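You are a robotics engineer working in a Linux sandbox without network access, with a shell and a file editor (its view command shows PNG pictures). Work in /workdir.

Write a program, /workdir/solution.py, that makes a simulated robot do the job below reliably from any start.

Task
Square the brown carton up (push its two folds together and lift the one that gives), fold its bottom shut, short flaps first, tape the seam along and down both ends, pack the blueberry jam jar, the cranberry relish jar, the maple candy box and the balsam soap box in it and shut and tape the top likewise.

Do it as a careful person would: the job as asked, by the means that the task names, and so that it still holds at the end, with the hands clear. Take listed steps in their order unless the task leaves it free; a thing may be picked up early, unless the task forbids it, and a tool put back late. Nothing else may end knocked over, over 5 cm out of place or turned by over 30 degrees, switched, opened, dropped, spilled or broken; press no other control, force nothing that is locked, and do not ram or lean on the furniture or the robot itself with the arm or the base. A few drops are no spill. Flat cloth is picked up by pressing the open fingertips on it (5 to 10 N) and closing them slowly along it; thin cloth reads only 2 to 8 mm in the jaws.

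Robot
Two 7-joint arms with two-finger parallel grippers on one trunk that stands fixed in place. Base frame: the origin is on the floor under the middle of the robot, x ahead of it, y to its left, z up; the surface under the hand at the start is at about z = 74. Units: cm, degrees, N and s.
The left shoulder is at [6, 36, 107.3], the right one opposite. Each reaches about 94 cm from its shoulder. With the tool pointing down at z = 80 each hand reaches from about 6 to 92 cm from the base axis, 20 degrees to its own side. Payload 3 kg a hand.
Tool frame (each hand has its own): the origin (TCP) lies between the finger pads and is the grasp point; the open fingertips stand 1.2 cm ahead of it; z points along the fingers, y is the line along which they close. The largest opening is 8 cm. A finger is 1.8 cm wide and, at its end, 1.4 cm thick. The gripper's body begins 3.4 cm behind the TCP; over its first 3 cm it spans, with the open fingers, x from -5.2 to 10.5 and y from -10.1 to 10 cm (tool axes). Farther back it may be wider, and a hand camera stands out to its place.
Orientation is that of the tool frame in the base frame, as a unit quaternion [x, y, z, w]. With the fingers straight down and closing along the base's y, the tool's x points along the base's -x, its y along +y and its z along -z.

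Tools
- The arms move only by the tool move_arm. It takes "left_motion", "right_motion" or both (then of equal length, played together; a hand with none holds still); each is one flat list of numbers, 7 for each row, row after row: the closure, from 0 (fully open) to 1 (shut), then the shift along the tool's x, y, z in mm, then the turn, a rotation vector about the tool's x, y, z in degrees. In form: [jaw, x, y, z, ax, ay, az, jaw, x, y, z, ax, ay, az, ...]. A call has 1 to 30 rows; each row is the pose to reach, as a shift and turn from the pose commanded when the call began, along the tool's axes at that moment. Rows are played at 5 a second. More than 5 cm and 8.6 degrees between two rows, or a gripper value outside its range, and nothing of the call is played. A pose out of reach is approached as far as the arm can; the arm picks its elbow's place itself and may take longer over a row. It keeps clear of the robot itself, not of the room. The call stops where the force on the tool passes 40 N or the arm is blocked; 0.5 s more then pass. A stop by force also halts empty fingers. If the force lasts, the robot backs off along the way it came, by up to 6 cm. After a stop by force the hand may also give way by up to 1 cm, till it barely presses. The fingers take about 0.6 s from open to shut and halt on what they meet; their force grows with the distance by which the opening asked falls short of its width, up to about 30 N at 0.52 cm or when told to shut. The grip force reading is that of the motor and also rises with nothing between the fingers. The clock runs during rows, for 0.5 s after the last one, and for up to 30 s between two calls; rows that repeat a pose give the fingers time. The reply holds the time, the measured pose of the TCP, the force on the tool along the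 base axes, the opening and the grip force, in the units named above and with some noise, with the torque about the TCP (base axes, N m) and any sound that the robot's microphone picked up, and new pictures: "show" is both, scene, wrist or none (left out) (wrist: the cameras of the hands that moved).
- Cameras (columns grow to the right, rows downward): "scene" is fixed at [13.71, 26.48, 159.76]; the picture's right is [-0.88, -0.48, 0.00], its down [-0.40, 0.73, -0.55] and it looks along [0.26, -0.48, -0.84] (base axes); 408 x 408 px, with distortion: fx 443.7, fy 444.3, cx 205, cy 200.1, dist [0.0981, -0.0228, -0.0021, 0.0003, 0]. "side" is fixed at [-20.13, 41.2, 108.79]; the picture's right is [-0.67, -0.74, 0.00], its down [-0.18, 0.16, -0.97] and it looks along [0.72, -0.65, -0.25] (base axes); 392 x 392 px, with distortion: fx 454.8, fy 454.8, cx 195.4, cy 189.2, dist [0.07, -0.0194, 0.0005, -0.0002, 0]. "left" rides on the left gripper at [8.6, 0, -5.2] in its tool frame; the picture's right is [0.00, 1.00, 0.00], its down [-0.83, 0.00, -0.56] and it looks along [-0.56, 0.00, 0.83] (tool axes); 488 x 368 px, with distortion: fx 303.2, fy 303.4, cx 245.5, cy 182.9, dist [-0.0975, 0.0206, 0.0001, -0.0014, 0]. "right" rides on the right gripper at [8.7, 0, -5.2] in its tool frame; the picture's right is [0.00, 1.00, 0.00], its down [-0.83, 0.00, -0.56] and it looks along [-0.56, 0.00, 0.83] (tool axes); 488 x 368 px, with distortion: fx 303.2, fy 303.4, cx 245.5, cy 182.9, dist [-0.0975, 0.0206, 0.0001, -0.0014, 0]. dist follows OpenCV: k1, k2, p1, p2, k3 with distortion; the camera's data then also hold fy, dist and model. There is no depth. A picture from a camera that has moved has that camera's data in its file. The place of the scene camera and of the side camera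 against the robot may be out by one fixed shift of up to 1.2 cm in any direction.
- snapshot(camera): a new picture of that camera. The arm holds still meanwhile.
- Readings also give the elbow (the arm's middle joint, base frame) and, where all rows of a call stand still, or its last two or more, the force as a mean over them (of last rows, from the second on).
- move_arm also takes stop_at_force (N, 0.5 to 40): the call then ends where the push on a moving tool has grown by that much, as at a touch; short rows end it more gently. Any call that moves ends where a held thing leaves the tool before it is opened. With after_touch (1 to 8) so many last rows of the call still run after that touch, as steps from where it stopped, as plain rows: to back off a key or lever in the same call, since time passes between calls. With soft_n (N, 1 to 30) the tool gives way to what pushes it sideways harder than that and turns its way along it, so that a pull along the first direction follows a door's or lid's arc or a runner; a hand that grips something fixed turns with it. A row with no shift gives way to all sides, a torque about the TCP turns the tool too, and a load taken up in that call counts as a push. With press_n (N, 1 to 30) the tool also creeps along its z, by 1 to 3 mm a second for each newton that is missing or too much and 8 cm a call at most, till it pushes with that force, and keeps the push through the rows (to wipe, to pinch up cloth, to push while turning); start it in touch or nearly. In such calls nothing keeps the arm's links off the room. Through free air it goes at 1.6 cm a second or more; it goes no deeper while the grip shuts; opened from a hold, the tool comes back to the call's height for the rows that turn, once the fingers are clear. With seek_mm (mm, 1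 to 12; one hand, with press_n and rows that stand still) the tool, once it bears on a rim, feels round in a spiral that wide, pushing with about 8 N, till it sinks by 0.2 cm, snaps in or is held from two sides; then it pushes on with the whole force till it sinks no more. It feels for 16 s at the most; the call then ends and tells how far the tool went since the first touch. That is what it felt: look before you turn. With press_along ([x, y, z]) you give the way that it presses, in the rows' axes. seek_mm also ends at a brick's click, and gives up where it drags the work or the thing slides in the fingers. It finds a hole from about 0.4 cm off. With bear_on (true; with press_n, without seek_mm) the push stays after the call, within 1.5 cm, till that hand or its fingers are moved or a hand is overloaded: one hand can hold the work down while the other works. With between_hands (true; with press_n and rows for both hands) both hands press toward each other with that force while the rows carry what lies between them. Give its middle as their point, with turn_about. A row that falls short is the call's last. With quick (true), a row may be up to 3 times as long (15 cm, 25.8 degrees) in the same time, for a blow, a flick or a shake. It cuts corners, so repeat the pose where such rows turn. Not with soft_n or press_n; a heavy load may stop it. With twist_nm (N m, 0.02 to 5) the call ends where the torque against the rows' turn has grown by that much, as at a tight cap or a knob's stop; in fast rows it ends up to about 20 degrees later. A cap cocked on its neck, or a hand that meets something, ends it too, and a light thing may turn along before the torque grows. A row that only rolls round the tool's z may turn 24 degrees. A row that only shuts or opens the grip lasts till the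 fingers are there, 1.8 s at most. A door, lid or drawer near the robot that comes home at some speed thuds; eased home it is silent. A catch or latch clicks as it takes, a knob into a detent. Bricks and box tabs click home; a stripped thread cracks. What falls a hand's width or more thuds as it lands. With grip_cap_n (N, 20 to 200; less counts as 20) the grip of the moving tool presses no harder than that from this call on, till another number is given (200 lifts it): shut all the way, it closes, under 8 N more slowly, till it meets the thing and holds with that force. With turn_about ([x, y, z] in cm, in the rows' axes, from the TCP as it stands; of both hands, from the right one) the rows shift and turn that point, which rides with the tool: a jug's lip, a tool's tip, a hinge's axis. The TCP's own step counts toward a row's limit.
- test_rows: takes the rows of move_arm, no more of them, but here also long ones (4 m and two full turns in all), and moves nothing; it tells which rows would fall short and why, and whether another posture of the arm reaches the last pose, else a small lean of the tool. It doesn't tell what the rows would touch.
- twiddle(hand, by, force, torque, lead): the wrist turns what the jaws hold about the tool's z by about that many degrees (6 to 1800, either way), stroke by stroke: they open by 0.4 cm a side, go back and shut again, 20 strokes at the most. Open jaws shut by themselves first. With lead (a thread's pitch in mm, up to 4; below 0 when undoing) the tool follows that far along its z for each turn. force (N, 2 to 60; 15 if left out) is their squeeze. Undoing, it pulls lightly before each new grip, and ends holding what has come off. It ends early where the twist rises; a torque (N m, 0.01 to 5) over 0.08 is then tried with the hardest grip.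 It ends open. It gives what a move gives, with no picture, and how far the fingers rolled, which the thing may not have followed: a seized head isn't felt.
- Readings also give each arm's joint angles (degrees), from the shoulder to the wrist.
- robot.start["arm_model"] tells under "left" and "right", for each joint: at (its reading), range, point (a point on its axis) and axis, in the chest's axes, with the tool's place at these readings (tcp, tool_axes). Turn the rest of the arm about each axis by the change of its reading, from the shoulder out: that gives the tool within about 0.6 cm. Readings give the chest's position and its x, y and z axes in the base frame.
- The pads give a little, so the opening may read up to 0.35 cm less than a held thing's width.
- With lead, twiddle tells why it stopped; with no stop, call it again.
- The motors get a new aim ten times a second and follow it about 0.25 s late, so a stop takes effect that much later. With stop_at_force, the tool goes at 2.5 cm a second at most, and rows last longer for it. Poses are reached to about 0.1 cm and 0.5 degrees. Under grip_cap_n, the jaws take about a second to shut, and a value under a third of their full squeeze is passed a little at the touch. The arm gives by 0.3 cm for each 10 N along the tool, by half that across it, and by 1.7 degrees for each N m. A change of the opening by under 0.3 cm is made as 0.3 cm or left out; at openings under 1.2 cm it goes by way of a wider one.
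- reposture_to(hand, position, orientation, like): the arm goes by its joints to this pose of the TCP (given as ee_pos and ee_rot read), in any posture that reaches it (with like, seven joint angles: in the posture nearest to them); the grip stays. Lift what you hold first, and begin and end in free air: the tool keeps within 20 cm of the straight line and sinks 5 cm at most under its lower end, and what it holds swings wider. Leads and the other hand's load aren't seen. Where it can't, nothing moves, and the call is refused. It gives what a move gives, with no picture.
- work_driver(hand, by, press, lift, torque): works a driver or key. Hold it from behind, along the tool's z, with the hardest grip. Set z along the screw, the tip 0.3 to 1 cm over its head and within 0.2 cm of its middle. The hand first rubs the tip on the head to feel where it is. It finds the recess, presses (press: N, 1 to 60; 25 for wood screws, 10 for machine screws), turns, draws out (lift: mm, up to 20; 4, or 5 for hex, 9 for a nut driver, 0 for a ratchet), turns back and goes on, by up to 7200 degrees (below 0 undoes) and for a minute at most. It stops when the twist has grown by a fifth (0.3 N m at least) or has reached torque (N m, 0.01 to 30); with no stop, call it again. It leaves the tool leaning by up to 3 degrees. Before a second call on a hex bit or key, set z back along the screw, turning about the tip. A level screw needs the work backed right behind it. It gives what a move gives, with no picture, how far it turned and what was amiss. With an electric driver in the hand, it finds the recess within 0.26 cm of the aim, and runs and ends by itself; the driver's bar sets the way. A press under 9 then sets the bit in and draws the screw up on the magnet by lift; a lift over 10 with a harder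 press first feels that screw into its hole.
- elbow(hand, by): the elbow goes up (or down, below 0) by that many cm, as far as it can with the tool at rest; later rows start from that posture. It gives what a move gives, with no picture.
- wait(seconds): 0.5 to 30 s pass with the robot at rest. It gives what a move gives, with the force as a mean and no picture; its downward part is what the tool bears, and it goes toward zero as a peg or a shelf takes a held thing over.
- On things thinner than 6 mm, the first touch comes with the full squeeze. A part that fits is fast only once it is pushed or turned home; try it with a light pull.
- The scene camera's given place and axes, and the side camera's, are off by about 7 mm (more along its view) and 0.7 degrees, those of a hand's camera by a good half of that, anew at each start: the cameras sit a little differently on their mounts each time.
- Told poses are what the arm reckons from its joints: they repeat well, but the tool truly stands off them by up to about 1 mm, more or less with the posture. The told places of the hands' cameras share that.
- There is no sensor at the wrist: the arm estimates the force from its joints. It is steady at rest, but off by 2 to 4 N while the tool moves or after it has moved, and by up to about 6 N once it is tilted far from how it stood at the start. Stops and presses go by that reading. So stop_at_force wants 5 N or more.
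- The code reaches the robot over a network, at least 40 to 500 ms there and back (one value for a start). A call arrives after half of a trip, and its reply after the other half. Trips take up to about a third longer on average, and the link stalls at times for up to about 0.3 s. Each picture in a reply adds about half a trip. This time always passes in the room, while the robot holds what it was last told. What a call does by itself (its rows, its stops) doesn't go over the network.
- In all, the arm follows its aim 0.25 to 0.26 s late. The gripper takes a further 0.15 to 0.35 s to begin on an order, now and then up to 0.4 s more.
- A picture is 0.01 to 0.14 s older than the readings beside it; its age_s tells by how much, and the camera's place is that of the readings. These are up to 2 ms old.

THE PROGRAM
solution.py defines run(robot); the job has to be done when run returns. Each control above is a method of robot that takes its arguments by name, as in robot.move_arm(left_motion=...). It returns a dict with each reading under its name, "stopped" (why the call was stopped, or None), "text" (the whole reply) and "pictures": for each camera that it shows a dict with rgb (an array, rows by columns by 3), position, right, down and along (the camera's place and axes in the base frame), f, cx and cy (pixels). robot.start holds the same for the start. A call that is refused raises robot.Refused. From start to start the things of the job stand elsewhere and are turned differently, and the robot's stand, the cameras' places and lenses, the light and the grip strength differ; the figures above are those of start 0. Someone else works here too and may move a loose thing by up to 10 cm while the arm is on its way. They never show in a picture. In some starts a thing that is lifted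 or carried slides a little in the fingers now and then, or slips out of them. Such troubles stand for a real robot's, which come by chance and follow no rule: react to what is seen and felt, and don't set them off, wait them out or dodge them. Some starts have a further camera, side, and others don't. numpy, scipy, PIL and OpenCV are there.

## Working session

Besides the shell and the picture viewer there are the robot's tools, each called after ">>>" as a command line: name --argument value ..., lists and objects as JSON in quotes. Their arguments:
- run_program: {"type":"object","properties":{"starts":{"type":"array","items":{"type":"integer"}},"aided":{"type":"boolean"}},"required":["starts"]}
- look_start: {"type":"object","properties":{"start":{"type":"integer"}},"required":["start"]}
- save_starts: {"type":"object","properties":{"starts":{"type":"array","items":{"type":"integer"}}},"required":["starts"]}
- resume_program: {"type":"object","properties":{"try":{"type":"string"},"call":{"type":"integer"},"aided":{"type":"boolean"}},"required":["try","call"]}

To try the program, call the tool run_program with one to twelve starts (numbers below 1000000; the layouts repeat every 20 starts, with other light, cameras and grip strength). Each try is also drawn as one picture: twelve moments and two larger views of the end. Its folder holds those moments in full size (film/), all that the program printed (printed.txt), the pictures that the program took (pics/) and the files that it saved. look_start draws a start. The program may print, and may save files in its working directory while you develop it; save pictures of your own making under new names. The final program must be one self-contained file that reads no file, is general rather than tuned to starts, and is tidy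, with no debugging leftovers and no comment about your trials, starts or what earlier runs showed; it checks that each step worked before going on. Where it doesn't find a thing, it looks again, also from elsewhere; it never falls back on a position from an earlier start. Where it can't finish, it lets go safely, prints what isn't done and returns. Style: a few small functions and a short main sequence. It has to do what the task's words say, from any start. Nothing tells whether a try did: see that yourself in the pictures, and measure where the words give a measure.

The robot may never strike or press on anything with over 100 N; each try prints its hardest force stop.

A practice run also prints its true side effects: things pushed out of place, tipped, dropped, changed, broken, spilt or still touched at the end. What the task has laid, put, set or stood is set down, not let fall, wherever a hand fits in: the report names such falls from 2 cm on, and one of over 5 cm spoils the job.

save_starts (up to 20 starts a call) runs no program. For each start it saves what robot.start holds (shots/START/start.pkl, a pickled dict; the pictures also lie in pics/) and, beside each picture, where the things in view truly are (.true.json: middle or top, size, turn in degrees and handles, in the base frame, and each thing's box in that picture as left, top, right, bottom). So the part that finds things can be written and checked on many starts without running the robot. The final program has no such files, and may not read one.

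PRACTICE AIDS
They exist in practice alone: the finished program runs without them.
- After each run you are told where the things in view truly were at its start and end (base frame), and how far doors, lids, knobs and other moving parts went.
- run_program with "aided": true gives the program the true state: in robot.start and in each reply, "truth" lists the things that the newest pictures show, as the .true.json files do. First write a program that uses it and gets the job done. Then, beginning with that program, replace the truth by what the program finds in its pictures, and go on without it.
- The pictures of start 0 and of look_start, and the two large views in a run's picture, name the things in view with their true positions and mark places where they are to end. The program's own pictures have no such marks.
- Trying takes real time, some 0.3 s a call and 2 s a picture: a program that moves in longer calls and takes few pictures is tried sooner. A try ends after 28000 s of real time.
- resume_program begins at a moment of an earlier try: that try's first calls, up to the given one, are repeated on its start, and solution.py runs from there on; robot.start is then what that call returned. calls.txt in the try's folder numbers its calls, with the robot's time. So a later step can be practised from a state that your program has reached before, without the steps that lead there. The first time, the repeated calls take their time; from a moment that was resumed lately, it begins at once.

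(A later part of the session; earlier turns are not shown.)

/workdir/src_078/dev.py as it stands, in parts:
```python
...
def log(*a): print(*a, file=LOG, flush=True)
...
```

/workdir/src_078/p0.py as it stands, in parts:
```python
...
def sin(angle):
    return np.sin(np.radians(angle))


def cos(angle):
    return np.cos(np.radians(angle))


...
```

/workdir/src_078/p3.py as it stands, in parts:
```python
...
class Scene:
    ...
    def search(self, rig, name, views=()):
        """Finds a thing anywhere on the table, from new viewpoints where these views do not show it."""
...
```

>>> run_program --starts '[226,301,302,305,307,310,312,313]' --aided true

```text
start 226: the program ran to its end; ended at 1064 s after 463 calls; force stops 0; side effects: none; picture: runs/079_start226/film.png
truly, at the start (base frame, cm): brown carton middle [61.3, -20.5, 74.2], turned -106.0 degrees; blueberry jam jar middle [73.5, 4.1, 76.8], turned 84.0 degrees; brown carton inside top [56.5, -19.1, 81.8], turned -106.0 degrees; cranberry relish jar middle [73.7, 13.9, 76.8], turned -109.0 degrees; maple candy box middle [60.0, 3.6, 75.5], turned 170.0 degrees; balsam soap box middle [55.7, 18.0, 75.5], turned 60.0 degrees; brown carton back bottom flap middle [48.2, -32.4, 75.1], turned to 0.0 degrees (shut 90.0, open 0.0); brown carton front bottom flap middle [52.3, -17.9, 74.2], turned to 0.0 degrees (shut 90.0, open 0.0); brown carton back wall middle [57.2, -34.9, 75.1], turned to 178.0 degrees (shut 90.0, open 0.0); brown carton left bottom flap middle [53.6, -14.7, 74.8], turned to 0.0 degrees (shut 90.0, open 0.0); brown carton right bottom flap middle [47.6, -35.8, 74.4], turned to -0.0 degrees (shut 90.0, open 0.0); brown carton left wall middle [62.3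, -17.1, 74.8], turned to 2.0 degrees (shut 90.0, open 0.0); brown carton back top flap middle [66.3, -37.5, 75.1], turned to 0.0 degrees (shut 90.0, open 0.0); brown carton front top flap middle [70.3, -23.0, 74.2], turned to 0.0 degrees (shut 90.0, open 0.0); brown carton left top flap middle [70.9, -19.5, 74.8], turned to 0.0 degrees (shut 90.0, open 0.0); red tape gun middle [65.4, -55.4, 76.9], turned 10.0 degrees
truly, at the end (base frame, cm): brown carton middle [53.5, -28.0, 79.7], turned -116.0 degrees; blueberry jam jar middle [43.5, -22.9, 77.2], turned -178.0 degrees; brown carton inside top [46.6, -24.6, 74.8], turned -116.0 degrees; cranberry relish jar middle [49.5, -26.4, 77.2], turned 163.0 degrees; maple candy box middle [41.8, -30.0, 76.2], turned 161.0 degrees; balsam soap box middle [48.8, -17.9, 76.2], turned 148.0 degrees; brown carton right top flap middle [43.6, -31.0, 84.5], turned to 96.6 degrees (shut 90.0, open 0.0); brown carton right wall middle [41.8, -34.4, 79.7], turned to 91.7 degrees (shut 90.0, open 0.0); brown carton front top flap middle [50.1, -26.3, 85.3], turned to 90.5 degrees (shut 90.0, open 0.0); red tape gun middle [67.5, -55.4, 76.9], turned 9.0 degrees; brown carton back top flap middle [43.4, -22.4, 85.3], turned to 90.4 degrees (shut 90.0, open 0.0); brown carton right bottom flap middle [43.6, -31.0, 74.5], turned to 89.8 degrees (shut 90.0, open 0.0)
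truly, parts that move: brown carton back bottom flap turns from 90 (shut) to 0 (open) degrees: 0 at the start, 0 to 90.5 on the way, 90.1 at the end; brown carton front bottom flap turns from 90 (shut) to 0 (open) degrees: 0 at the start, 0 to 90.4 on the way, 90.1 at the end; brown carton back wall turns from 90 (shut) to 0 (open) degrees: 178 at the start, 45 to 178 on the way, 88.3 at the end; brown carton left bottom flap turns from 90 (shut) to 0 (open) degrees: 0 at the start, -0.6 to 155.1 on the way, 89.8 at the end; brown carton right bottom flap turns from 90 (shut) to 0 (open) degrees: -0 at the start, -0.6 to 151.3 on the way, 89.8 at the end; brown carton left wall turns from 90 (shut) to 0 (open) degrees: 2 at the start, 2 to 135 on the way, 91.7 at the end; brown carton back top flap turns from 90 (shut) to 0 (open) degrees: 0 at the start, -162.3 to 90.4 on the way, 90.4 at the end; brown carton front top flap turns from 90 (shut) to 0 (open) degrees: 0 at the start, -160.2 to 90.6 on the way, 90.5 at the end
DONE

start 301: the program ran to its end; ended at 861 s after 356 calls; force stops 0; side effects: balsam soap box was let fall 2 cm into its place; picture: runs/079_start301/film.png
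truly, at the start (base frame, cm): brown carton middle [42.3, -18.6, 74.2], turned -62.0 degrees; blueberry jam jar middle [59.3, 10.3, 76.8], turned 61.0 degrees; brown carton inside top [37.9, -20.9, 81.8], turned -62.0 degrees; cranberry relish jar middle [57.9, 22.2, 76.8], turned -40.0 degrees; maple candy box middle [43.4, 9.3, 75.5], turned 104.0 degrees; balsam soap box middle [40.8, 21.1, 75.5], turned 179.0 degrees; brown carton back wall middle [49.4, -31.8, 75.1], turned to 178.0 degrees (shut 90.0, open 0.0); brown carton back top flap middle [57.7, -27.4, 75.1], turned to 0.0 degrees (shut 90.0, open 0.0); brown carton back bottom flap middle [41.1, -36.3, 75.1], turned to 0.0 degrees (shut 90.0, open 0.0); brown carton front top flap middle [50.6, -14.2, 74.2], turned to 0.0 degrees (shut 90.0, open 0.0); brown carton left wall middle [40.7, -15.5, 74.8], turned to 2.0 degrees (shut 90.0, open 0.0); brown carton left top flap middle [48.6, -11.3, 74.8], turned to 0.0 degrees (shut 90.0, open 0.0); brown carton right bottom flap middle [43.1, -39.2, 74.4], turned to -0.0 degrees (shut 90.0, open 0.0); brown carton front bottom flap middle [34.0, -23.0, 74.2], turned to 0.0 degrees (shut 90.0, open 0.0); brown carton left bottom flap middle [32.7, -19.8, 74.8], turned to 0.0 degrees (shut 90.0, open 0.0); red tape gun middle [47.3, -52.2, 76.9], turned 12.0 degrees
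truly, at the end (base frame, cm): brown carton middle [49.4, -26.9, 79.7], turned -110.0 degrees; blueberry jam jar middle [38.7, -22.8, 77.1], turned 168.0 degrees; brown carton inside top [42.2, -24.3, 74.8], turned -110.0 degrees; cranberry relish jar middle [45.5, -25.3, 77.1], turned -126.0 degrees; maple candy box middle [38.3, -30.3, 76.2], turned 167.0 degrees; balsam soap box middle [43.8, -17.2, 76.2], turned 153.0 degrees; red tape gun middle [47.8, -52.2, 76.9], turned 13.0 degrees; brown carton right top flap middle [39.9, -31.0, 84.9], turned to 90.5 degrees (shut 90.0, open 0.0); brown carton right wall middle [38.5, -34.6, 79.7], turned to 92.3 degrees (shut 90.0, open 0.0); brown carton front top flap middle [45.8, -25.6, 85.3], turned to 90.3 degrees (shut 90.0, open 0.0); brown carton back top flap middle [38.7, -22.5, 85.3], turned to 90.3 degrees (shut 90.0, open 0.0); brown carton right bottom flap middle [39.9, -31.0, 74.5], turned to 89.7 degrees (shut 90.0, open 0.0)
truly, parts that move: brown carton back wall turns from 90 (shut) to 0 (open) degrees: 178 at the start, 45 to 178 on the way, 87.7 at the end; brown carton back top flap turns from 90 (shut) to 0 (open) degrees: 0 at the start, -162.6 to 90.4 on the way, 90.3 at the end; brown carton back bottom flap turns from 90 (shut) to 0 (open) degrees: 0 at the start, 0 to 90.5 on the way, 90 at the end; brown carton front top flap turns from 90 (shut) to 0 (open) degrees: 0 at the start, -159.5 to 90.4 on the way, 90.3 at the end; brown carton left wall turns from 90 (shut) to 0 (open) degrees: 2 at the start, 2 to 135 on the way, 92.3 at the end; brown carton left top flap turns from 90 (shut) to 0 (open) degrees: 0 at the start, -159.4 to 153.2 on the way, 90.8 at the end; brown carton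 right bottom flap turns from 90 (shut) to 0 (open) degrees: -0 at the start, -0 to 154.6 on the way, 89.7 at the end; brown carton front bottom flap turns from 90 (shut) to 0 (open) degrees: 0 at the start, 0 to 90.4 on the way, 90 at the end
DONE

start 302: the program ran to its end; ended at 858 s after 373 calls; force stops 0; side effects: none; picture: runs/079_start302/film.png
truly, at the start (base frame, cm): brown carton middle [39.1, -18.5, 74.2], turned -86.0 degrees; blueberry jam jar middle [52.7, 1.0, 76.8], turned -85.0 degrees; brown carton inside top [34.1, -18.9, 81.8], turned -86.0 degrees; cranberry relish jar middle [53.7, 10.1, 76.8], turned -114.0 degrees; maple candy box middle [37.0, 1.6, 75.5], turned -63.0 degrees; balsam soap box middle [38.6, 13.9, 75.5], turned 29.0 degrees; brown carton back top flap middle [49.6, -32.7, 75.1], turned to 0.0 degrees (shut 90.0, open 0.0); brown carton right top flap middle [49.5, -36.2, 74.4], turned to -0.0 degrees (shut 90.0, open 0.0); brown carton front top flap middle [48.5, -17.7, 74.2], turned to 0.0 degrees (shut 90.0, open 0.0); brown carton back wall middle [40.3, -33.4, 75.1], turned to 178.0 degrees (shut 90.0, open 0.0); brown carton left top flap middle [47.8, -14.3, 74.8], turned to 0.0 degrees (shut 90.0, open 0.0); brown carton right wall middle [40.5, -36.9, 74.4], turned to 2.0 degrees (shut 90.0, open 0.0); brown carton left wall middle [38.8, -15.0, 74.8], turned to 2.0 degrees (shut 90.0, open 0.0); carton leaflet middle [74.6, -19.8, 87.3], turned -94.0 degrees; brown carton back bottom flap middle [30.9, -34.1, 75.1], turned to 0.0 degrees (shut 90.0, open 0.0); brown carton right bottom flap middle [31.6, -37.6, 74.4], turned to -0.0 degrees (shut 90.0, open 0.0)
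truly, at the end (base frame, cm): brown carton middle [49.2, -26.6, 79.7], turned -111.0 degrees; blueberry jam jar middle [39.0, -22.1, 77.1], turned 24.0 degrees; brown carton inside top [42.1, -23.9, 74.8], turned -111.0 degrees; cranberry relish jar middle [45.3, -24.8, 77.1], turned 170.0 degrees; maple candy box middle [38.0, -29.4, 76.2], turned -15.0 degrees; balsam soap box middle [43.9, -16.9, 76.2], turned 153.0 degrees; red tape gun middle [44.1, -54.5, 76.9], turned 22.0 degrees; brown carton right top flap middle [39.7, -30.6, 84.7], turned to 93.3 degrees (shut 90.0, open 0.0); brown carton right wall middle [38.2, -34.1, 79.7], turned to 92.3 degrees (shut 90.0, open 0.0); brown carton front top flap middle [45.7, -25.3, 85.3], turned to 90.4 degrees (shut 90.0, open 0.0); brown carton back top flap middle [38.7, -22.0, 85.3], turned to 90.4 degrees (shut 90.0, open 0.0); brown carton right bottom flap middle [39.7, -30.6, 74.5], turned to 89.7 degrees (shut 90.0, open 0.0)
truly, parts that move: brown carton back top flap turns from 90 (shut) to 0 (open) degrees: 0 at the start, -160.2 to 90.4 on the way, 90.4 at the end; brown carton right top flap turns from 90 (shut) to 0 (open) degrees: -0 at the start, -162 to 156.4 on the way, 93.3 at the end; brown carton front top flap turns from 90 (shut) to 0 (open) degrees: 0 at the start, -157.3 to 90.5 on the way, 90.4 at the end; brown carton back wall turns from 90 (shut) to 0 (open) degrees: 178 at the start, 45 to 178 on the way, 87.7 at the end; brown carton left top flap turns from 90 (shut) to 0 (open) degrees: 0 at the start, -162 to 158.1 on the way, 94.8 at the end; brown carton right wall turns from 90 (shut) to 0 (open) degrees: 2 at the start, 2 to 135 on the way, 92.3 at the end; brown carton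 left wall turns from 90 (shut) to 0 (open) degrees: 2 at the start, 2 to 135 on the way, 92.3 at the end; brown carton back bottom flap turns from 90 (shut) to 0 (open) degrees: 0 at the start, 0 to 90.5 on the way, 90 at the end
DONE

start 305: the program ran to its end; ended at 817 s after 331 calls; force stops 0; side effects: balsam soap box was let fall 2 cm into its place; picture: runs/079_start305/film.png
truly, at the start (base frame, cm): brown carton middle [44.5, -11.2, 74.2], turned -97.0 degrees; blueberry jam jar middle [49.2, 14.5, 76.8], turned 161.0 degrees; brown carton inside top [39.5, -10.6, 81.8], turned -97.0 degrees; cranberry relish jar middle [54.5, 26.2, 76.8], turned -32.0 degrees; maple candy box middle [31.3, 10.1, 75.5], turned 90.0 degrees; balsam soap box middle [37.1, 24.2, 75.5], turned 124.0 degrees; carton leaflet middle [74.6, -16.4, 87.3], turned -97.0 degrees; brown carton left top flap middle [53.8, -8.8, 74.8], turned to 0.0 degrees (shut 90.0, open 0.0); brown carton front top flap middle [53.8, -12.3, 74.2], turned to 0.0 degrees (shut 90.0, open 0.0); brown carton back top flap middle [52.0, -27.2, 75.1], turned to 0.0 degrees (shut 90.0, open 0.0); brown carton left wall middle [44.9, -7.7, 74.8], turned to 2.0 degrees (shut 90.0, open 0.0); brown carton back wall middle [42.7, -26.1, 75.1], turned to 178.0 degrees (shut 90.0, open 0.0); brown carton left bottom flap middle [35.9, -6.7, 74.8], turned to 0.0 degrees (shut 90.0, open 0.0); brown carton front bottom flap middle [35.1, -10.1, 74.2], turned to 0.0 degrees (shut 90.0, open 0.0); brown carton back bottom flap middle [33.4, -25.0, 75.1], turned to 0.0 degrees (shut 90.0, open 0.0); brown carton right bottom flap middle [33.3, -28.5, 74.4], turned to -0.0 degrees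 (shut 90.0, open 0.0)
truly, at the end (base frame, cm): brown carton middle [49.6, -27.0, 79.7], turned -111.0 degrees; blueberry jam jar middle [39.3, -22.7, 77.1], turned -94.0 degrees; brown carton inside top [42.4, -24.3, 74.8], turned -111.0 degrees; cranberry relish jar middle [45.5, -25.6, 77.1], turned -121.0 degrees; maple candy box middle [38.7, -30.1, 76.2], turned 165.0 degrees; balsam soap box middle [44.3, -17.3, 76.2], turned 152.0 degrees; red tape gun middle [41.9, -50.2, 76.9], turned 8.0 degrees; brown carton right top flap middle [40.0, -31.0, 84.7], turned to 93.1 degrees (shut 90.0, open 0.0); brown carton right wall middle [38.5, -34.5, 79.7], turned to 92.2 degrees (shut 90.0, open 0.0); brown carton front top flap middle [46.0, -25.7, 85.3], turned to 90.3 degrees (shut 90.0, open 0.0); brown carton back top flap middle [39.0, -22.4, 85.3], turned to 90.5 degrees (shut 90.0, open 0.0); brown carton right bottom flap middle [40.0, -31.0, 74.5], turned to 89.7 degrees (shut 90.0, open 0.0)
truly, parts that move: brown carton left top flap turns from 90 (shut) to 0 (open) degrees: 0 at the start, -158.8 to 157.3 on the way, 95.7 at the end; brown carton front top flap turns from 90 (shut) to 0 (open) degrees: 0 at the start, -161.9 to 90.4 on the way, 90.3 at the end; brown carton back top flap turns from 90 (shut) to 0 (open) degrees: 0 at the start, -161.5 to 90.5 on the way, 90.5 at the end; brown carton left wall turns from 90 (shut) to 0 (open) degrees: 2 at the start, 2 to 135 on the way, 92.2 at the end; brown carton back wall turns from 90 (shut) to 0 (open) degrees: 178 at the start, 45 to 178 on the way, 87.8 at the end; brown carton left bottom flap turns from 90 (shut) to 0 (open) degrees: 0 at the start, -0.1 to 154 on the way, 89.7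 at the end; brown carton front bottom flap turns from 90 (shut) to 0 (open) degrees: 0 at the start, 0 to 90.5 on the way, 90 at the end; brown carton back bottom flap turns from 90 (shut) to 0 (open) degrees: 0 at the start, 0 to 90.4 on the way, 90 at the end
DONE

start 307: the program ran to its end; ended at 926 s after 381 calls; force stops 0; side effects: none; picture: runs/079_start307/film.png
truly, at the start (base frame, cm): brown carton middle [42.2, -9.6, 74.2], turned -81.0 degrees; blueberry jam jar middle [52.5, 7.7, 76.8], turned -65.0 degrees; brown carton inside top [37.3, -10.4, 81.8], turned -81.0 degrees; cranberry relish jar middle [51.5, 16.5, 76.8], turned -77.0 degrees; maple candy box middle [31.8, 8.7, 75.5], turned 148.0 degrees; balsam soap box middle [42.6, 13.1, 75.5], turned -65.0 degrees; carton leaflet middle [77.0, -21.6, 87.3], turned -100.0 degrees; brown carton back top flap middle [53.8, -23.0, 75.1], turned to 0.0 degrees (shut 90.0, open 0.0); brown carton right top flap middle [54.0, -26.5, 74.4], turned to -0.0 degrees (shut 90.0, open 0.0); brown carton back wall middle [44.5, -24.4, 75.1], turned to 178.0 degrees (shut 90.0, open 0.0); brown carton right wall middle [45.1, -27.9, 74.4], turned to 2.0 degrees (shut 90.0, open 0.0); brown carton left top flap middle [50.6, -4.7, 74.8], turned to 0.0 degrees (shut 90.0, open 0.0); brown carton front top flap middle [51.5, -8.1, 74.2], turned to 0.0 degrees (shut 90.0, open 0.0); brown carton left wall middle [41.7, -6.1, 74.8], turned to 2.0 degrees (shut 90.0, open 0.0); red tape gun middle [44.7, -49.6, 76.9], turned 12.0 degrees; brown carton back bottom flap middle [35.3, -25.8, 75.1], turned to 0.0 degrees (shut 90.0, open 0.0)
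truly, at the end (base frame, cm): brown carton middle [49.5, -27.2, 79.7], turned -111.0 degrees; blueberry jam jar middle [39.1, -22.5, 77.1], turned 40.0 degrees; brown carton inside top [42.3, -24.4, 74.8], turned -111.0 degrees; cranberry relish jar middle [45.8, -25.3, 77.1], turned -157.0 degrees; maple candy box middle [38.1, -29.7, 76.2], turned 162.0 degrees; balsam soap box middle [44.3, -17.3, 76.2], turned -29.0 degrees; red tape gun middle [45.3, -49.7, 76.9], turned 12.0 degrees; brown carton right top flap middle [39.9, -31.0, 84.8], turned to 91.7 degrees (shut 90.0, open 0.0); brown carton right wall middle [38.3, -34.5, 79.7], turned to 92.2 degrees (shut 90.0, open 0.0); brown carton front top flap middle [45.9, -25.8, 85.3], turned to 90.3 degrees (shut 90.0, open 0.0); brown carton back top flap middle [38.9, -22.4, 85.3], turned to 90.5 degrees (shut 90.0, open 0.0)
truly, parts that move: brown carton back top flap turns from 90 (shut) to 0 (open) degrees: 0 at the start, -164.3 to 90.5 on the way, 90.5 at the end; brown carton right top flap turns from 90 (shut) to 0 (open) degrees: -0 at the start, -162.4 to 154.7 on the way, 91.7 at the end; brown carton back wall turns from 90 (shut) to 0 (open) degrees: 178 at the start, 45 to 178 on the way, 87.8 at the end; brown carton right wall turns from 90 (shut) to 0 (open) degrees: 2 at the start, 2 to 135 on the way, 92.2 at the end; brown carton left top flap turns from 90 (shut) to 0 (open) degrees: 0 at the start, -160.5 to 159.2 on the way, 96.4 at the end; brown carton front top flap turns from 90 (shut) to 0 (open) degrees: 0 at the start, -155.1 to 90.4 on the way, 90.3 at the end; brown carton left wall turns from 90 (shut) to 0 (open) degrees: 2 at the start, 2 to 135 on the way, 92.2 at the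 end; brown carton back bottom flap turns from 90 (shut) to 0 (open) degrees: 0 at the start, 0 to 90.5 on the way, 90 at the end
the tape gun slipped; it is taken up again
DONE

start 310: the program ran to its end; ended at 819 s after 360 calls; force stops 0; side effects: none; picture: runs/079_start310/film.png
truly, at the start (base frame, cm): blueberry jam jar middle [50.8, 2.1, 76.8], turned 144.0 degrees; brown carton inside top [38.0, -14.0, 81.8], turned -90.0 degrees; cranberry relish jar middle [54.1, 17.2, 76.8], turned -132.0 degrees; maple candy box middle [37.2, 3.5, 75.5], turned 136.0 degrees; balsam soap box middle [32.2, 15.3, 75.5], turned 59.0 degrees; brown carton back top flap middle [52.4, -29.0, 75.1], turned to 0.0 degrees (shut 90.0, open 0.0); brown carton right top flap middle [52.0, -32.5, 74.4], turned to -0.0 degrees (shut 90.0, open 0.0); brown carton back wall middle [43.0, -29.0, 75.1], turned to 178.0 degrees (shut 90.0, open 0.0); brown carton right wall middle [43.0, -32.5, 74.4], turned to 2.0 degrees (shut 90.0, open 0.0); carton leaflet middle [77.0, -21.5, 87.3], turned -90.0 degrees; brown carton front top flap middle [52.4, -14.0, 74.2], turned to 0.0 degrees (shut 90.0, open 0.0); brown carton left top flap middle [52.0, -10.5, 74.8], turned to 0.0 degrees (shut 90.0, open 0.0); brown carton back bottom flap middle [33.6, -29.0, 75.1], turned to 0.0 degrees (shut 90.0, open 0.0); brown carton right bottom flap middle [34.0, -32.5, 74.4], turned to -0.0 degrees (shut 90.0, open 0.0); brown carton left wall middle [43.0, -10.5, 74.8], turned to 2.0 degrees (shut 90.0, open 0.0); red tape gun middle [44.5, -54.5, 76.9], turned 10.0 degrees
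truly, at the end (base frame, cm): brown carton middle [49.6, -27.3, 79.7], turned -112.0 degrees; blueberry jam jar middle [39.4, -22.6, 77.1], turned -108.0 degrees; brown carton inside top [42.5, -24.4, 74.8], turned -112.0 degrees; cranberry relish jar middle [45.7, -25.5, 77.1], turned 146.0 degrees; maple candy box middle [38.6, -30.1, 76.2], turned 162.0 degrees; balsam soap box middle [44.5, -17.3, 76.2], turned 150.0 degrees; red tape gun middle [45.1, -54.6, 76.9], turned 9.0 degrees; brown carton right top flap middle [39.9, -31.0, 84.8], turned to 91.6 degrees (shut 90.0, open 0.0); brown carton right wall middle [38.3, -34.5, 79.7], turned to 92.2 degrees (shut 90.0, open 0.0); brown carton front top flap middle [46.0, -25.9, 85.3], turned to 90.3 degrees (shut 90.0, open 0.0); brown carton back top flap middle [39.1, -22.4, 85.3], turned to 90.5 degrees (shut 90.0, open 0.0); brown carton right bottom flap middle [39.9, -31.0, 74.5], turned to 89.7 degrees (shut 90.0, open 0.0)
truly, parts that move: brown carton back top flap turns from 90 (shut) to 0 (open) degrees: 0 at the start, -161.7 to 90.5 on the way, 90.5 at the end; brown carton right top flap turns from 90 (shut) to 0 (open) degrees: -0 at the start, -162.4 to 152.8 on the way, 91.6 at the end; brown carton back wall turns from 90 (shut) to 0 (open) degrees: 178 at the start, 45 to 178 on the way, 87.8 at the end; brown carton right wall turns from 90 (shut) to 0 (open) degrees: 2 at the start, 2 to 135 on the way, 92.2 at the end; brown carton front top flap turns from 90 (shut) to 0 (open) degrees: 0 at the start, -161.6 to 90.4 on the way, 90.3 at the end; brown carton left top flap turns from 90 (shut) to 0 (open) degrees: 0 at the start, -159.7 to 158.5 on the way, 96.1 at the end; brown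 carton back bottom flap turns from 90 (shut) to 0 (open) degrees: 0 at the start, 0 to 90.4 on the way, 90 at the end; brown carton right bottom flap turns from 90 (shut) to 0 (open) degrees: -0 at the start, -0.2 to 155.8 on the way, 89.7 at the end
DONE

start 312: the program ran to its end; ended at 834 s after 334 calls; force stops 0; side effects: none; picture: runs/079_start312/film.png
truly, at the start (base frame, cm): brown carton middle [48.3, -18.5, 74.2], turned -91.0 degrees; blueberry jam jar middle [58.9, 3.1, 76.8], turned -84.0 degrees; brown carton inside top [43.4, -18.5, 81.8], turned -91.0 degrees; cranberry relish jar middle [53.5, 14.2, 76.8], turned -173.0 degrees; maple candy box middle [38.9, -0.7, 75.5], turned -167.0 degrees; balsam soap box middle [41.1, 15.6, 75.5], turned -128.0 degrees; brown carton back top flap middle [57.6, -33.6, 75.1], turned to 0.0 degrees (shut 90.0, open 0.0); brown carton right top flap middle [57.1, -37.1, 74.4], turned to -0.0 degrees (shut 90.0, open 0.0); brown carton back wall middle [48.2, -33.5, 75.1], turned to 178.0 degrees (shut 90.0, open 0.0); brown carton right wall middle [48.1, -37.0, 74.4], turned to 2.0 degrees (shut 90.0, open 0.0); brown carton front top flap middle [57.7, -18.6, 74.2], turned to 0.0 degrees (shut 90.0, open 0.0); carton leaflet middle [78.5, -17.0, 87.3], turned -76.0 degrees; brown carton back bottom flap middle [38.8, -33.4, 75.1], turned to 0.0 degrees (shut 90.0, open 0.0); brown carton left top flap middle [57.4, -15.1, 74.8], turned to 0.0 degrees (shut 90.0, open 0.0); brown carton right bottom flap middle [39.1, -36.9, 74.4], turned to -0.0 degrees (shut 90.0, open 0.0); brown carton left wall middle [48.4, -15.0, 74.8], turned to 2.0 degrees (shut 90.0, open 0.0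)
truly, at the end (base frame, cm): brown carton middle [49.4, -26.6, 79.7], turned -111.0 degrees; blueberry jam jar middle [38.8, -22.0, 77.1], turned 23.0 degrees; brown carton inside top [42.2, -23.9, 74.8], turned -111.0 degrees; cranberry relish jar middle [45.1, -24.9, 77.1], turned 112.0 degrees; maple candy box middle [38.1, -29.5, 76.2], turned 165.0 degrees; balsam soap box middle [44.2, -16.7, 76.2], turned -29.0 degrees; red tape gun middle [50.5, -62.2, 76.9], turned 26.0 degrees; brown carton right top flap middle [39.8, -30.5, 84.8], turned to 91.8 degrees (shut 90.0, open 0.0); brown carton right wall middle [38.3, -34.0, 79.7], turned to 92.2 degrees (shut 90.0, open 0.0); brown carton front top flap middle [45.8, -25.3, 85.3], turned to 90.3 degrees (shut 90.0, open 0.0); brown carton back top flap middle [38.8, -21.9, 85.3], turned to 90.5 degrees (shut 90.0, open 0.0); brown carton right bottom flap middle [39.8, -30.5, 74.5], turned to 89.7 degrees (shut 90.0, open 0.0)
truly, parts that move: brown carton back top flap turns from 90 (shut) to 0 (open) degrees: 0 at the start, -159.4 to 90.5 on the way, 90.5 at the end; brown carton right top flap turns from 90 (shut) to 0 (open) degrees: -0 at the start, -163.1 to 155.1 on the way, 91.8 at the end; brown carton back wall turns from 90 (shut) to 0 (open) degrees: 178 at the start, 45 to 178 on the way, 87.8 at the end; brown carton right wall turns from 90 (shut) to 0 (open) degrees: 2 at the start, 2 to 135 on the way, 92.2 at the end; brown carton front top flap turns from 90 (shut) to 0 (open) degrees: 0 at the start, -160.3 to 90.4 on the way, 90.3 at the end; brown carton back bottom flap turns from 90 (shut) to 0 (open) degrees: 0 at the start, 0 to 90.5 on the way, 90 at the end; brown carton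 left top flap turns from 90 (shut) to 0 (open) degrees: 0 at the start, -157.4 to 159.4 on the way, 97.2 at the end; brown carton right bottom flap turns from 90 (shut) to 0 (open) degrees: -0 at the start, -0.9 to 152.2 on the way, 89.7 at the end
DONE

start 313: the program ran to its end; ended at 841 s after 371 calls; force stops 0; side effects: none; picture: runs/079_start313/film.png
truly, at the start (base frame, cm): brown carton middle [41.9, -29.7, 74.2], turned -62.0 degrees; blueberry jam jar middle [59.5, -5.6, 76.8], turned -173.0 degrees; brown carton inside top [37.5, -32.1, 81.8], turned -62.0 degrees; cranberry relish jar middle [56.8, 9.3, 76.8], turned -96.0 degrees; maple candy box middle [38.3, -6.7, 75.5], turned 148.0 degrees; balsam soap box middle [43.2, 3.9, 75.5], turned -96.0 degrees; brown carton left wall middle [40.2, -26.6, 74.8], turned to 2.0 degrees (shut 90.0, open 0.0); brown carton front bottom flap middle [33.6, -34.2, 74.2], turned to 0.0 degrees (shut 90.0, open 0.0); brown carton left bottom flap middle [32.3, -30.9, 74.8], turned to 0.0 degrees (shut 90.0, open 0.0); brown carton back wall middle [49.0, -42.9, 75.1], turned to 178.0 degrees (shut 90.0, open 0.0); brown carton back bottom flap middle [40.7, -47.3, 75.1], turned to 0.0 degrees (shut 90.0, open 0.0); brown carton front top flap middle [50.1, -25.3, 74.2], turned to 0.0 degrees (shut 90.0, open 0.0); brown carton left top flap middle [48.1, -22.3, 74.8], turned to 0.0 degrees (shut 90.0, open 0.0); brown carton right wall middle [50.7, -46.0, 74.4], turned to 2.0 degrees (shut 90.0, open 0.0); brown carton right bottom flap middle [42.7, -50.3, 74.4], turned to -0.0 degrees (shut 90.0, open 0.0); brown carton back top flap middle [57.3, -38.4, 75.1], turned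 to 0.0 degrees (shut 90.0, open 0.0)
truly, at the end (base frame, cm): brown carton middle [49.8, -27.0, 79.7], turned -111.0 degrees; blueberry jam jar middle [39.8, -22.3, 77.1], turned -64.0 degrees; brown carton inside top [42.6, -24.3, 74.8], turned -111.0 degrees; cranberry relish jar middle [46.0, -25.4, 77.1], turned -169.0 degrees; maple candy box middle [38.6, -29.7, 76.2], turned 164.0 degrees; balsam soap box middle [44.5, -17.0, 76.2], turned -28.0 degrees; red tape gun middle [47.4, -63.7, 76.9], turned 20.0 degrees; brown carton right top flap middle [40.3, -31.0, 84.8], turned to 91.8 degrees (shut 90.0, open 0.0); brown carton right wall middle [38.8, -34.5, 79.7], turned to 92.2 degrees (shut 90.0, open 0.0); brown carton front top flap middle [46.3, -25.7, 85.3], turned to 90.3 degrees (shut 90.0, open 0.0); brown carton back top flap middle [39.2, -22.4, 85.3], turned to 90.5 degrees (shut 90.0, open 0.0); brown carton right bottom flap middle [40.3, -31.0, 74.5], turned to 89.7 degrees (shut 90.0, open 0.0)
truly, parts that move: brown carton left wall turns from 90 (shut) to 0 (open) degrees: 2 at the start, 2 to 135 on the way, 92.2 at the end; brown carton front bottom flap turns from 90 (shut) to 0 (open) degrees: 0 at the start, 0 to 90.4 on the way, 90 at the end; brown carton left bottom flap turns from 90 (shut) to 0 (open) degrees: 0 at the start, -0.6 to 157.4 on the way, 89.7 at the end; brown carton back wall turns from 90 (shut) to 0 (open) degrees: 178 at the start, 45 to 178 on the way, 87.8 at the end; brown carton back bottom flap turns from 90 (shut) to 0 (open) degrees: 0 at the start, 0 to 90.5 on the way, 90 at the end; brown carton front top flap turns from 90 (shut) to 0 (open) degrees: 0 at the start, -158.3 to 90.4 on the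 way, 90.3 at the end; brown carton left top flap turns from 90 (shut) to 0 (open) degrees: 0 at the start, -158.4 to 160 on the way, 97.5 at the end; brown carton right wall turns from 90 (shut) to 0 (open) degrees: 2 at the start, 2 to 135 on the way, 92.2 at the end
DONE
```

```bash
cd /workdir; cat > tools_w.py <<'E'
import sys,glob,re,numpy as np
for f in sorted(glob.glob(f'runs/{sys.argv[1]}*/log.txt')):
    loc=None; row=None
    for l in open(f):
        m=re.search(r'locate \[([^\]]*)\] ([\d.]+).*\(\[([^\]]*)\], (-?[\d.]+)',l)
        if m:
            p=np.array(m[1].split(),float); t=np.array(m[3].split(','),float); u=np.array([np.cos(np.radians(p[2])),np.sin(np.radians(p[2]))])
            loc=f'es={(p[:2]-t[:2])@u:+.2f} sc={m[2]}'
        m=re.search(r'roll \((.*?)\) ([\d.]+) ([\d.]+) T (\S+) F \[(.*?)\]',l)
        if m:
            k=m[1]
            if k.startswith('-13.5'): row=[f[14:17],loc]
            if k.startswith(('-13.5','-11.5','-11,','11.4','10, ')): row.append(f'| {m[2]} T{m[4]} F{float(m[5].split()[0]):.1f}')
            if k.startswith('20,'): print(*row)
        if 'contrast' in l:
            c=np.array(l.split('[')[1].split(']')[0].split(),float)
            if c.min()<0.12: print('     ',l.strip())
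E
python3 tools_w.py 079; grep -h edge runs/079*/log.txt | cut -c1-160
```

```text
226 es=+0.14 sc=0.56 | 2.18 T-0.0 F0.3 | 2.26 T0.59 F-3.4 | 2.3 T0.44 F-2.8 | 2.26 T-0.37 F0.7 | 2.46 T-0.51 F3.8
      contrast [0.01 0.   0.01 0.  ]
226 es=-0.06 sc=0.63 | 2.18 T0.03 F1.3 | 2.26 T0.59 F-4.9 | 2.26 T0.63 F-3.0 | 2.34 T-0.33 F0.8 | 2.54 T-0.77 F4.2
226 es=+0.25 sc=0.56 | 2.18 T0.08 F1.0 | 2.3 T0.63 F-3.8 | 2.38 T0.48 F-3.8 | 2.3 T-0.28 F-0.0 | 2.5 T-0.7 F4.0
      contrast [-0.  0.  0.  0.]
226 es=+0.00 sc=0.56 | 2.18 T0.02 F0.2 | 2.3 T0.69 F-4.6 | 2.34 T0.65 F-4.1 | 2.3 T-0.11 F-0.0 | 2.54 T-0.68 F2.9
301 es=-0.36 sc=0.66 | 2.2 T0.02 F0.3 | 2.24 T0.52 F-3.6 | 2.29 T0.53 F-3.9 | 2.33 T-0.39 F0.2 | 2.54 T-0.86 F5.3
301 es=-0.20 sc=0.67 | 2.2 T-0.11 F-0.5 | 2.23 T0.44 F-4.9 | 2.3 T0.58 F-3.9 | 2.34 T-0.39 F0.6 | 2.54 T-0.78 F4.6
302 es=-0.35 sc=0.65 | 2.2 T-0.08 F1.9 | 2.24 T0.64 F-1.4 | 2.3 T0.67 F-1.9 | 2.3 T-0.48 F4.4 | 2.51 T-0.84 F6.7
302 es=-0.22 sc=0.6 | 2.2 T-0.01 F2.5 | 2.24 T0.64 F-2.2 | 2.3 T0.65 F-1.9 | 2.34 T-0.48 F3.0 | 2.51 T-1.02 F5.9
305 es=-0.38 sc=0.64 | 2.2 T-0.06 F-1.4 | 2.2 T0.62 F-7.5 | 2.23 T0.73 F-5.6 | 2.29 T-0.79 F2.3 | 2.46 T-1.19 F7.7
305 es=-0.32 sc=0.66 | 2.2 T-0.14 F-0.1 | 2.23 T0.82 F-6.7 | 2.26 T0.79 F-5.9 | 2.29 T-0.63 F0.7 | 2.44 T-1.07 F6.0
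307 es=-0.32 sc=0.62 | 2.19 T0.36 F-1.2 | 2.25 T0.83 F-7.2 | 2.31 T0.93 F-8.4 | 2.31 T-0.28 F0.7 | 2.55 T-0.51 F2.8
307 es=-0.21 sc=0.59 | 2.19 T0.24 F-0.8 | 2.25 T0.88 F-7.6 | 2.31 T0.91 F-3.6 | 2.34 T-0.11 F-0.9 | 2.52 T-0.51 F3.5
310 es=-0.25 sc=0.65 | 2.18 T-0.05 F-2.5 | 2.26 T0.49 F-6.9 | 2.3 T0.58 F-4.8 | 2.3 T-0.3 F-3.2 | 2.5 T-0.83 F0.9
310 es=-0.09 sc=0.63 | 2.18 T-0.11 F-1.3 | 2.26 T0.61 F-5.7 | 2.3 T0.44 F-6.8 | 2.3 T-0.46 F-2.5 | 2.5 T-0.97 F2.1
312 es=-0.54 sc=0.63 | 2.2 T0.02 F-0.3 | 2.2 T0.94 F-9.6 | 2.21 T1.16 F-7.9 | 2.3 T-0.89 F2.7 | 2.3 T-1.14 F7.2
312 es=-0.35 sc=0.66 | 2.2 T0.02 F0.4 | 2.21 T0.94 F-9.6 | 2.25 T0.96 F-6.4 | 2.25 T-0.97 F2.0 | 2.39 T-1.45 F9.5
313 es=+0.21 sc=0.58 | 2.21 T0.2 F6.2 | 2.28 T1.05 F-0.1 | 2.31 T1.13 F0.5 | 2.24 T-0.03 F6.0 | 2.38 T-0.93 F10.1
313 es=+0.03 sc=0.59 | 2.21 T0.22 F4.2 | 2.24 T1.02 F-0.2 | 2.31 T1.07 F-0.1 | 2.24 T-0.26 F7.5 | 2.44 T-0.83 F9.8
edge 41.5 work [  47.    -29.7  -117.58    0.  ] {'left': array([-0.08,  0.12,  0.  ]), 'right': array([0.33, 0.27, 0.  ])}
edge 26.5 work [  42.3  -25.  -111.     0. ] {'left': array([-0.34, -0.27,  0.  ]), 'right': array([0.57, 0.2 , 0.  ])}
edge 21.5 work [  42.3  -25.  -111.     0. ] {'left': array([0.22, 0.13, 0.  ]), 'right': array([-0.25, -0.32,  0.  ])}
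edge 21.5 work [  42.3  -25.  -111.     0. ] {'left': array([0.22, 0.25, 0.  ]), 'right': array([-0.16,  0.35,  0.  ])}
edge 21.5 work [  42.3  -25.  -111.     0. ] {'left': array([-0.41,  0.19,  0.  ]), 'right': array([ 0.17, -0.44,  0.  ])}
edge 21.5 work [  42.3  -25.  -111.     0. ] {'left': array([-0.08,  0.09,  0.  ]), 'right': array([-0.29,  0.03,  0.  ])}
edge 26.5 work [  42.3  -25.  -111.     0. ] {'left': array([-0.36, -0.16,  0.  ]), 'right': array([-0.31,  0.15,  0.  ])}
edge 27.5 work [  42.3  -25.  -111.     0. ] {'left': array([ 0.06, -0.61,  0.  ]), 'right': array([ 0.04, -0.28,  0.  ])}
```

```bash
cd /workdir; grep -n -E "hold|locate|seat|roll \((-1|-9)|lim|!|~" runs/079_start226/log.txt | awk -F: '$1>20' | sed -n 1,46p | cut -c1-190
```

```text
21:    ~135 t=301.2 tape gun rel [-4.25  1.76  1.06] z 87 tilt 2 o 2.18 g 20.9 F [-0.2  0.3 -5.5] T [ 0.23  0.19 -0.05]
22:    seat 0.7028715
23:    roll (-15, 3, 100) 2.18 20.7 T -0.1 F [ 1.06 -4.  ] e [-0.05 -0.05]
24:    seat 0.70711243
25:    roll (-13.5, -5.1, 115) 2.18 20.7 T -0.0 F [ 0.26 -4.8 ] e [-0.1   0.01]
26:    roll (-11.5, -5.1, 115) 2.26 21.2 T 0.59 F [-3.37 -4.9 ] e [-0.19 -0.05]
27:    roll (-11, -0.7, 95) 2.3 21.2 T 0.44 F [-2.84 -6.  ] e [-0.17  0.02]
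28:    roll (-9, 0.5, 72) 2.18 20.6 T 0.45 F [-0.85  8.3 ] e [-0.19  0.32]
29:#146 hold [-0.3 -0.4 19.3]
31:    ~148 t=340.6 tape gun rel [-4.61  1.46  0.92] z 105 tilt 90 o 2.26 g 21.5 F [ 1.6 -1.5 -4.7] T [-0.12 -0.13  0.42]
33:    ~149 t=343.8 tape gun rel [-4.8   1.07  0.76] z 100 tilt 90 o 2.46 g 20.4 F [ 0.  -4.1 -4.2] T [-0.08 -0.28  0.55]
35:  !150 move_arm in ['roll', 'carry'] heard: snap
37:    ~151 t=349.0 tape gun rel [-4.75  1.67  0.97] z 115 tilt 89 o 2.18 g 20.5 F [ 1.1 -1.5 -4.8] T [-0.24 -0.1   0.22]
39:#161 locate [  46.68  -29.94 -113.75    0.  ] 0.64 babo=90 bawa=88 frbo=90 lebo=94 ribo=92 tilt 90 ([46.8, -30.3, 92.1], -114.0)
43:#169 locate [  46.67  -30.1  -113.68    0.  ] 0.62 babo=90 bawa=88 frbo=90 lebo=94 ribo=92 tilt 90 ([46.8, -30.3, 92.1], -114.0)
44:#176 hold [-0.8 -0.3 17.8]
46:#178 locate [  46.7   -30.15 -112.89    0.  ] 0.63 babo=90 bawa=88 frbo=90 lebo=94 ribo=92 tilt 89 ([46.9, -30.3, 92.1], -114.0)
48:    ~187 t=415.2 tape gun rel [-4.27  1.7   1.15] z 87 tilt 2 o 2.18 g 20.9 F [ 0.  -0.4 -4. ] T [ 0.17  0.26 -0.07]
49:    seat 0.6970908
50:    roll (-15, 3, 100) 2.18 21.6 T 0.01 F [ 1.27 -4.7 ] e [-0.15 -0.21]
51:    seat 0.7013216
52:    roll (-13.5, -5.1, 115) 2.18 21.0 T 0.03 F [ 1.33 -4.1 ] e [-0.18 -0.23]
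53:    roll (-11.5, -5.1, 115) 2.26 21.1 T 0.59 F [-4.94 -4.6 ] e [-0.27 -0.16]
54:    roll (-11, -0.7, 95) 2.26 21.0 T 0.63 F [-2.97 -4.8 ] e [-0.26 -0.12]
55:  !195 move_arm in ['roll', 'carry'] heard: snap, rip
56:    roll (-9, 0.5, 72) 2.22 20.9 T 0.34 F [-0.9  5.9] e [-0.23  0.21]
57:#198 hold [-0.7  0.  17.8]
59:    ~200 t=454.7 tape gun rel [-4.52  1.4   1.12] z 105 tilt 90 o 2.34 g 20.3 F [ 2.1 -1.7 -4.7] T [-0.11  0.03  0.38]
61:    ~201 t=457.9 tape gun rel [-4.74  0.9   0.98] z 99 tilt 91 o 2.54 g 21.1 F [ 0.9 -4.9 -3.8] T [ 0.23 -0.08  0.73]
63:  !202 move_arm in ['roll', 'carry'] heard: snap
65:    ~203 t=463.1 tape gun rel [-4.73  1.64  1.08] z 115 tilt 90 o 2.22 g 20.8 F [-0.1 -2.  -5.6] T [-0.36 -0.02  0.43]
67:#213 locate [  46.8   -30.01 -113.29    0.  ] 0.63 babo=90 bawa=88 frbo=90 lebo=94 ribo=92 tilt 90 ([47.1, -30.1, 92.1], -114.0)
72:#221 locate [  46.92  -29.99 -113.34    0.  ] 0.64 babo=90 bawa=88 frbo=90 lebo=94 ribo=92 tilt 90 ([47.1, -30.1, 92.1], -114.0)
73:#239 locate [  46.61  -24.11 -116.91    0.  ] 0.65 babo=90 bawa=88 frbo=90 lebo=92 ribo=91 tilt 90 ([46.8, -24.2, 74.8], -116.0)
75:#254 locate [  46.45  -24.26 -117.44    0.  ] 0.61 babo=90 bato=-86 bawa=88 frbo=90 frto=-84 lebo=92 leto=-84 ribo=90 rito=-85 tilt 90 ([46.7, -24.2, 74.8], -117.0)
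78:    ~264 t=602.1 blueberry rel [-1.07 -0.    2.7 ] z 91 tilt 1 o 4.99 g 20.7 F [-1.6 -0.3  0. ] T [-0.02 -0.34 -0.2 ]
80:#273 locate [  46.45  -24.32 -117.18    0.  ] 0.61 babo=90 bato=-86 bawa=88 frbo=90 frto=-84 lebo=91 leto=-84 ribo=90 rito=-85 tilt 90 ([46.7, -24.2, 74.8], -117.0)
83:    ~283 t=644.8 cranberry rel [-0.65 -0.01  2.95] z 95 tilt 0 o 4.95 g 20.8 F [ 0.  -0.1 -0.6] T [-0.16  0.07 -0.13]
85:#293 locate [  46.41  -24.24 -117.15    0.  ] 0.61 babo=90 bato=-86 bawa=88 frbo=90 frto=-84 lebo=91 leto=-84 ribo=90 rito=-85 tilt 90 ([46.7, -24.2, 74.8], -117.0)
88:    ~303 t=693.4 maple can rel [2.25 0.12 3.3 ] z 95 tilt 27 o 4.88 g 20.8 F [-0.3 -0.5 -0.3] T [-0.23 -0.14 -0.11]
89:    ~306 t=703.4 maple can rel [1.45 0.48 5.3 ] z 81 tilt 0 o 5.77 g 0.0 F [-0.5 -0.7  2. ] T [-0.08 -0.1  -0.11]
91:#313 locate [  46.37  -24.46 -117.4     0.  ] 0.61 babo=90 bato=-86 bawa=88 frbo=90 frto=-84 lebo=91 leto=-84 ribo=90 rito=-85 tilt 90 ([46.6, -24.4, 74.8], -117.0)
94:    ~330 t=743.1 balsam so rel [ 1.7  -0.    2.79] z 91 tilt 29 o 4.8 g 21.1 F [ 0.  -0.5  0.5] T [ 0.08 -0.05 -0.23]
95:    ~332 t=751.3 balsam so rel [ 0.98 -0.21  4.73] z 81 tilt 0 o 5.77 g 0.1 F [-0.2  0.   2. ] T [ 0.07 -0.23 -0.27]
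97:#339 locate [  46.34  -24.48 -117.38    0.  ] 0.61 babo=90 bato=-86 bawa=88 frbo=90 frto=-84 lebo=90 leto=-84 ribo=90 rito=-85 tilt 90 ([46.6, -24.4, 74.8], -117.0)
103:#366 hold [-0.2 -0.9 18.7]
```

```bash
cd /workdir; for d in runs/079*; do echo -n "$d: "; grep -A3 "snap" $d/log.txt | grep -E "snap|roll \(" | awk '/snap/{f=1;next} f{print $2 $3 $4; f=0}' | tr '\n' ' '; echo; done; for d in runs/071* runs/06[0-4]*; do echo -n "${d:5} $(grep -c snap $d/log.txt)/$(( $(grep -c seat $d/log.txt) ))  "; done; echo; sed -n 103,135p runs/079_start226/log.txt | grep -E "locate|roll \((-1[13]|-9)|!|lim" | cut -c1-170
```

```text
runs/079_start226: (20,-4,35) (-9,0.5,72) (20,-4,35) (-9,0.5,72) (20,-4,35) (20,-4,35) 
runs/079_start301: (20,-4,35) (20,-4,35) 
runs/079_start302: (20,-4,35) (20,-4,35) 
runs/079_start305: (24,3,70, (24,3,70, 
runs/079_start307: (20,-4,35) (20,-4,35) 
runs/079_start310: (20,-4,35) (20,-4,35) 
runs/079_start312: (20,-4,35) (24,3,70, 
runs/079_start313: (20,-4,35) (20,-4,35) 
071_start104 2/4  071_start111 2/4  071_start113 2/4  071_start125 2/4  071_start127 2/4  071_start129 2/4  071_start136 2/4  071_start142 2/7  060_start102 0/0  061_start108 2/0  061_start110 2/0  061_start112 2/0  061_start126 0/0  062_start110 0/6  063_start114 0/0  063_start115 0/7  063_start116 1/3  063_start117 0/5  063_start118 2/4  063_start119 2/4  063_start120 5/6  063_start146 0/0  064_start114 2/4  064_start121 2/4  064_start122 1/2  064_start123 2/4  064_start135 2/4  064_start137 2/4  064_start140 2/4  064_start166 2/4  
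#368 locate [  46.24  -24.45 -116.34    0.  ] 0.56 babo=90 bato=90 bawa=88 frbo=90 frto=90 lebo=90 leto=92 ribo=90 rito=97 tilt 90 ([46.7, -24.4, 74.8], -117.0)
    roll (-13.5, -5.1, 115) 2.18 21.3 T 0.08 F [ 1.04 -4.5 ] e [ 0.05 -0.  ]
    roll (-11.5, -5.1, 115) 2.3 21.2 T 0.63 F [-3.8 -4.4] e [-0.08  0.07]
    roll (-11, -0.7, 95) 2.38 21.5 T 0.48 F [-3.75 -5.8 ] e [ 0.   -0.02]
  !385 move_arm in ['roll', 'carry'] heard: snap, rip
    roll (-9, 0.5, 72) 2.22 20.7 T 0.64 F [-1.24  8.  ] e [-0.04  0.31]
      lim 386 left j7=118 lay_tape
      lim 387 left j7=118 hold_down
      lim 388 left j7=119 hold_down
  !392 move_arm in ['roll', 'carry'] heard: snap
#403 locate [  46.38  -24.43 -117.15    0.  ] 0.65 babo=90 bato=90 bawa=88 frbo=90 frto=90 lebo=90 leto=93 ribo=90 rito=97 tilt 90 ([46.7, -24.4, 74.8], -117.0)
      lim 406 right j7=117 look
```

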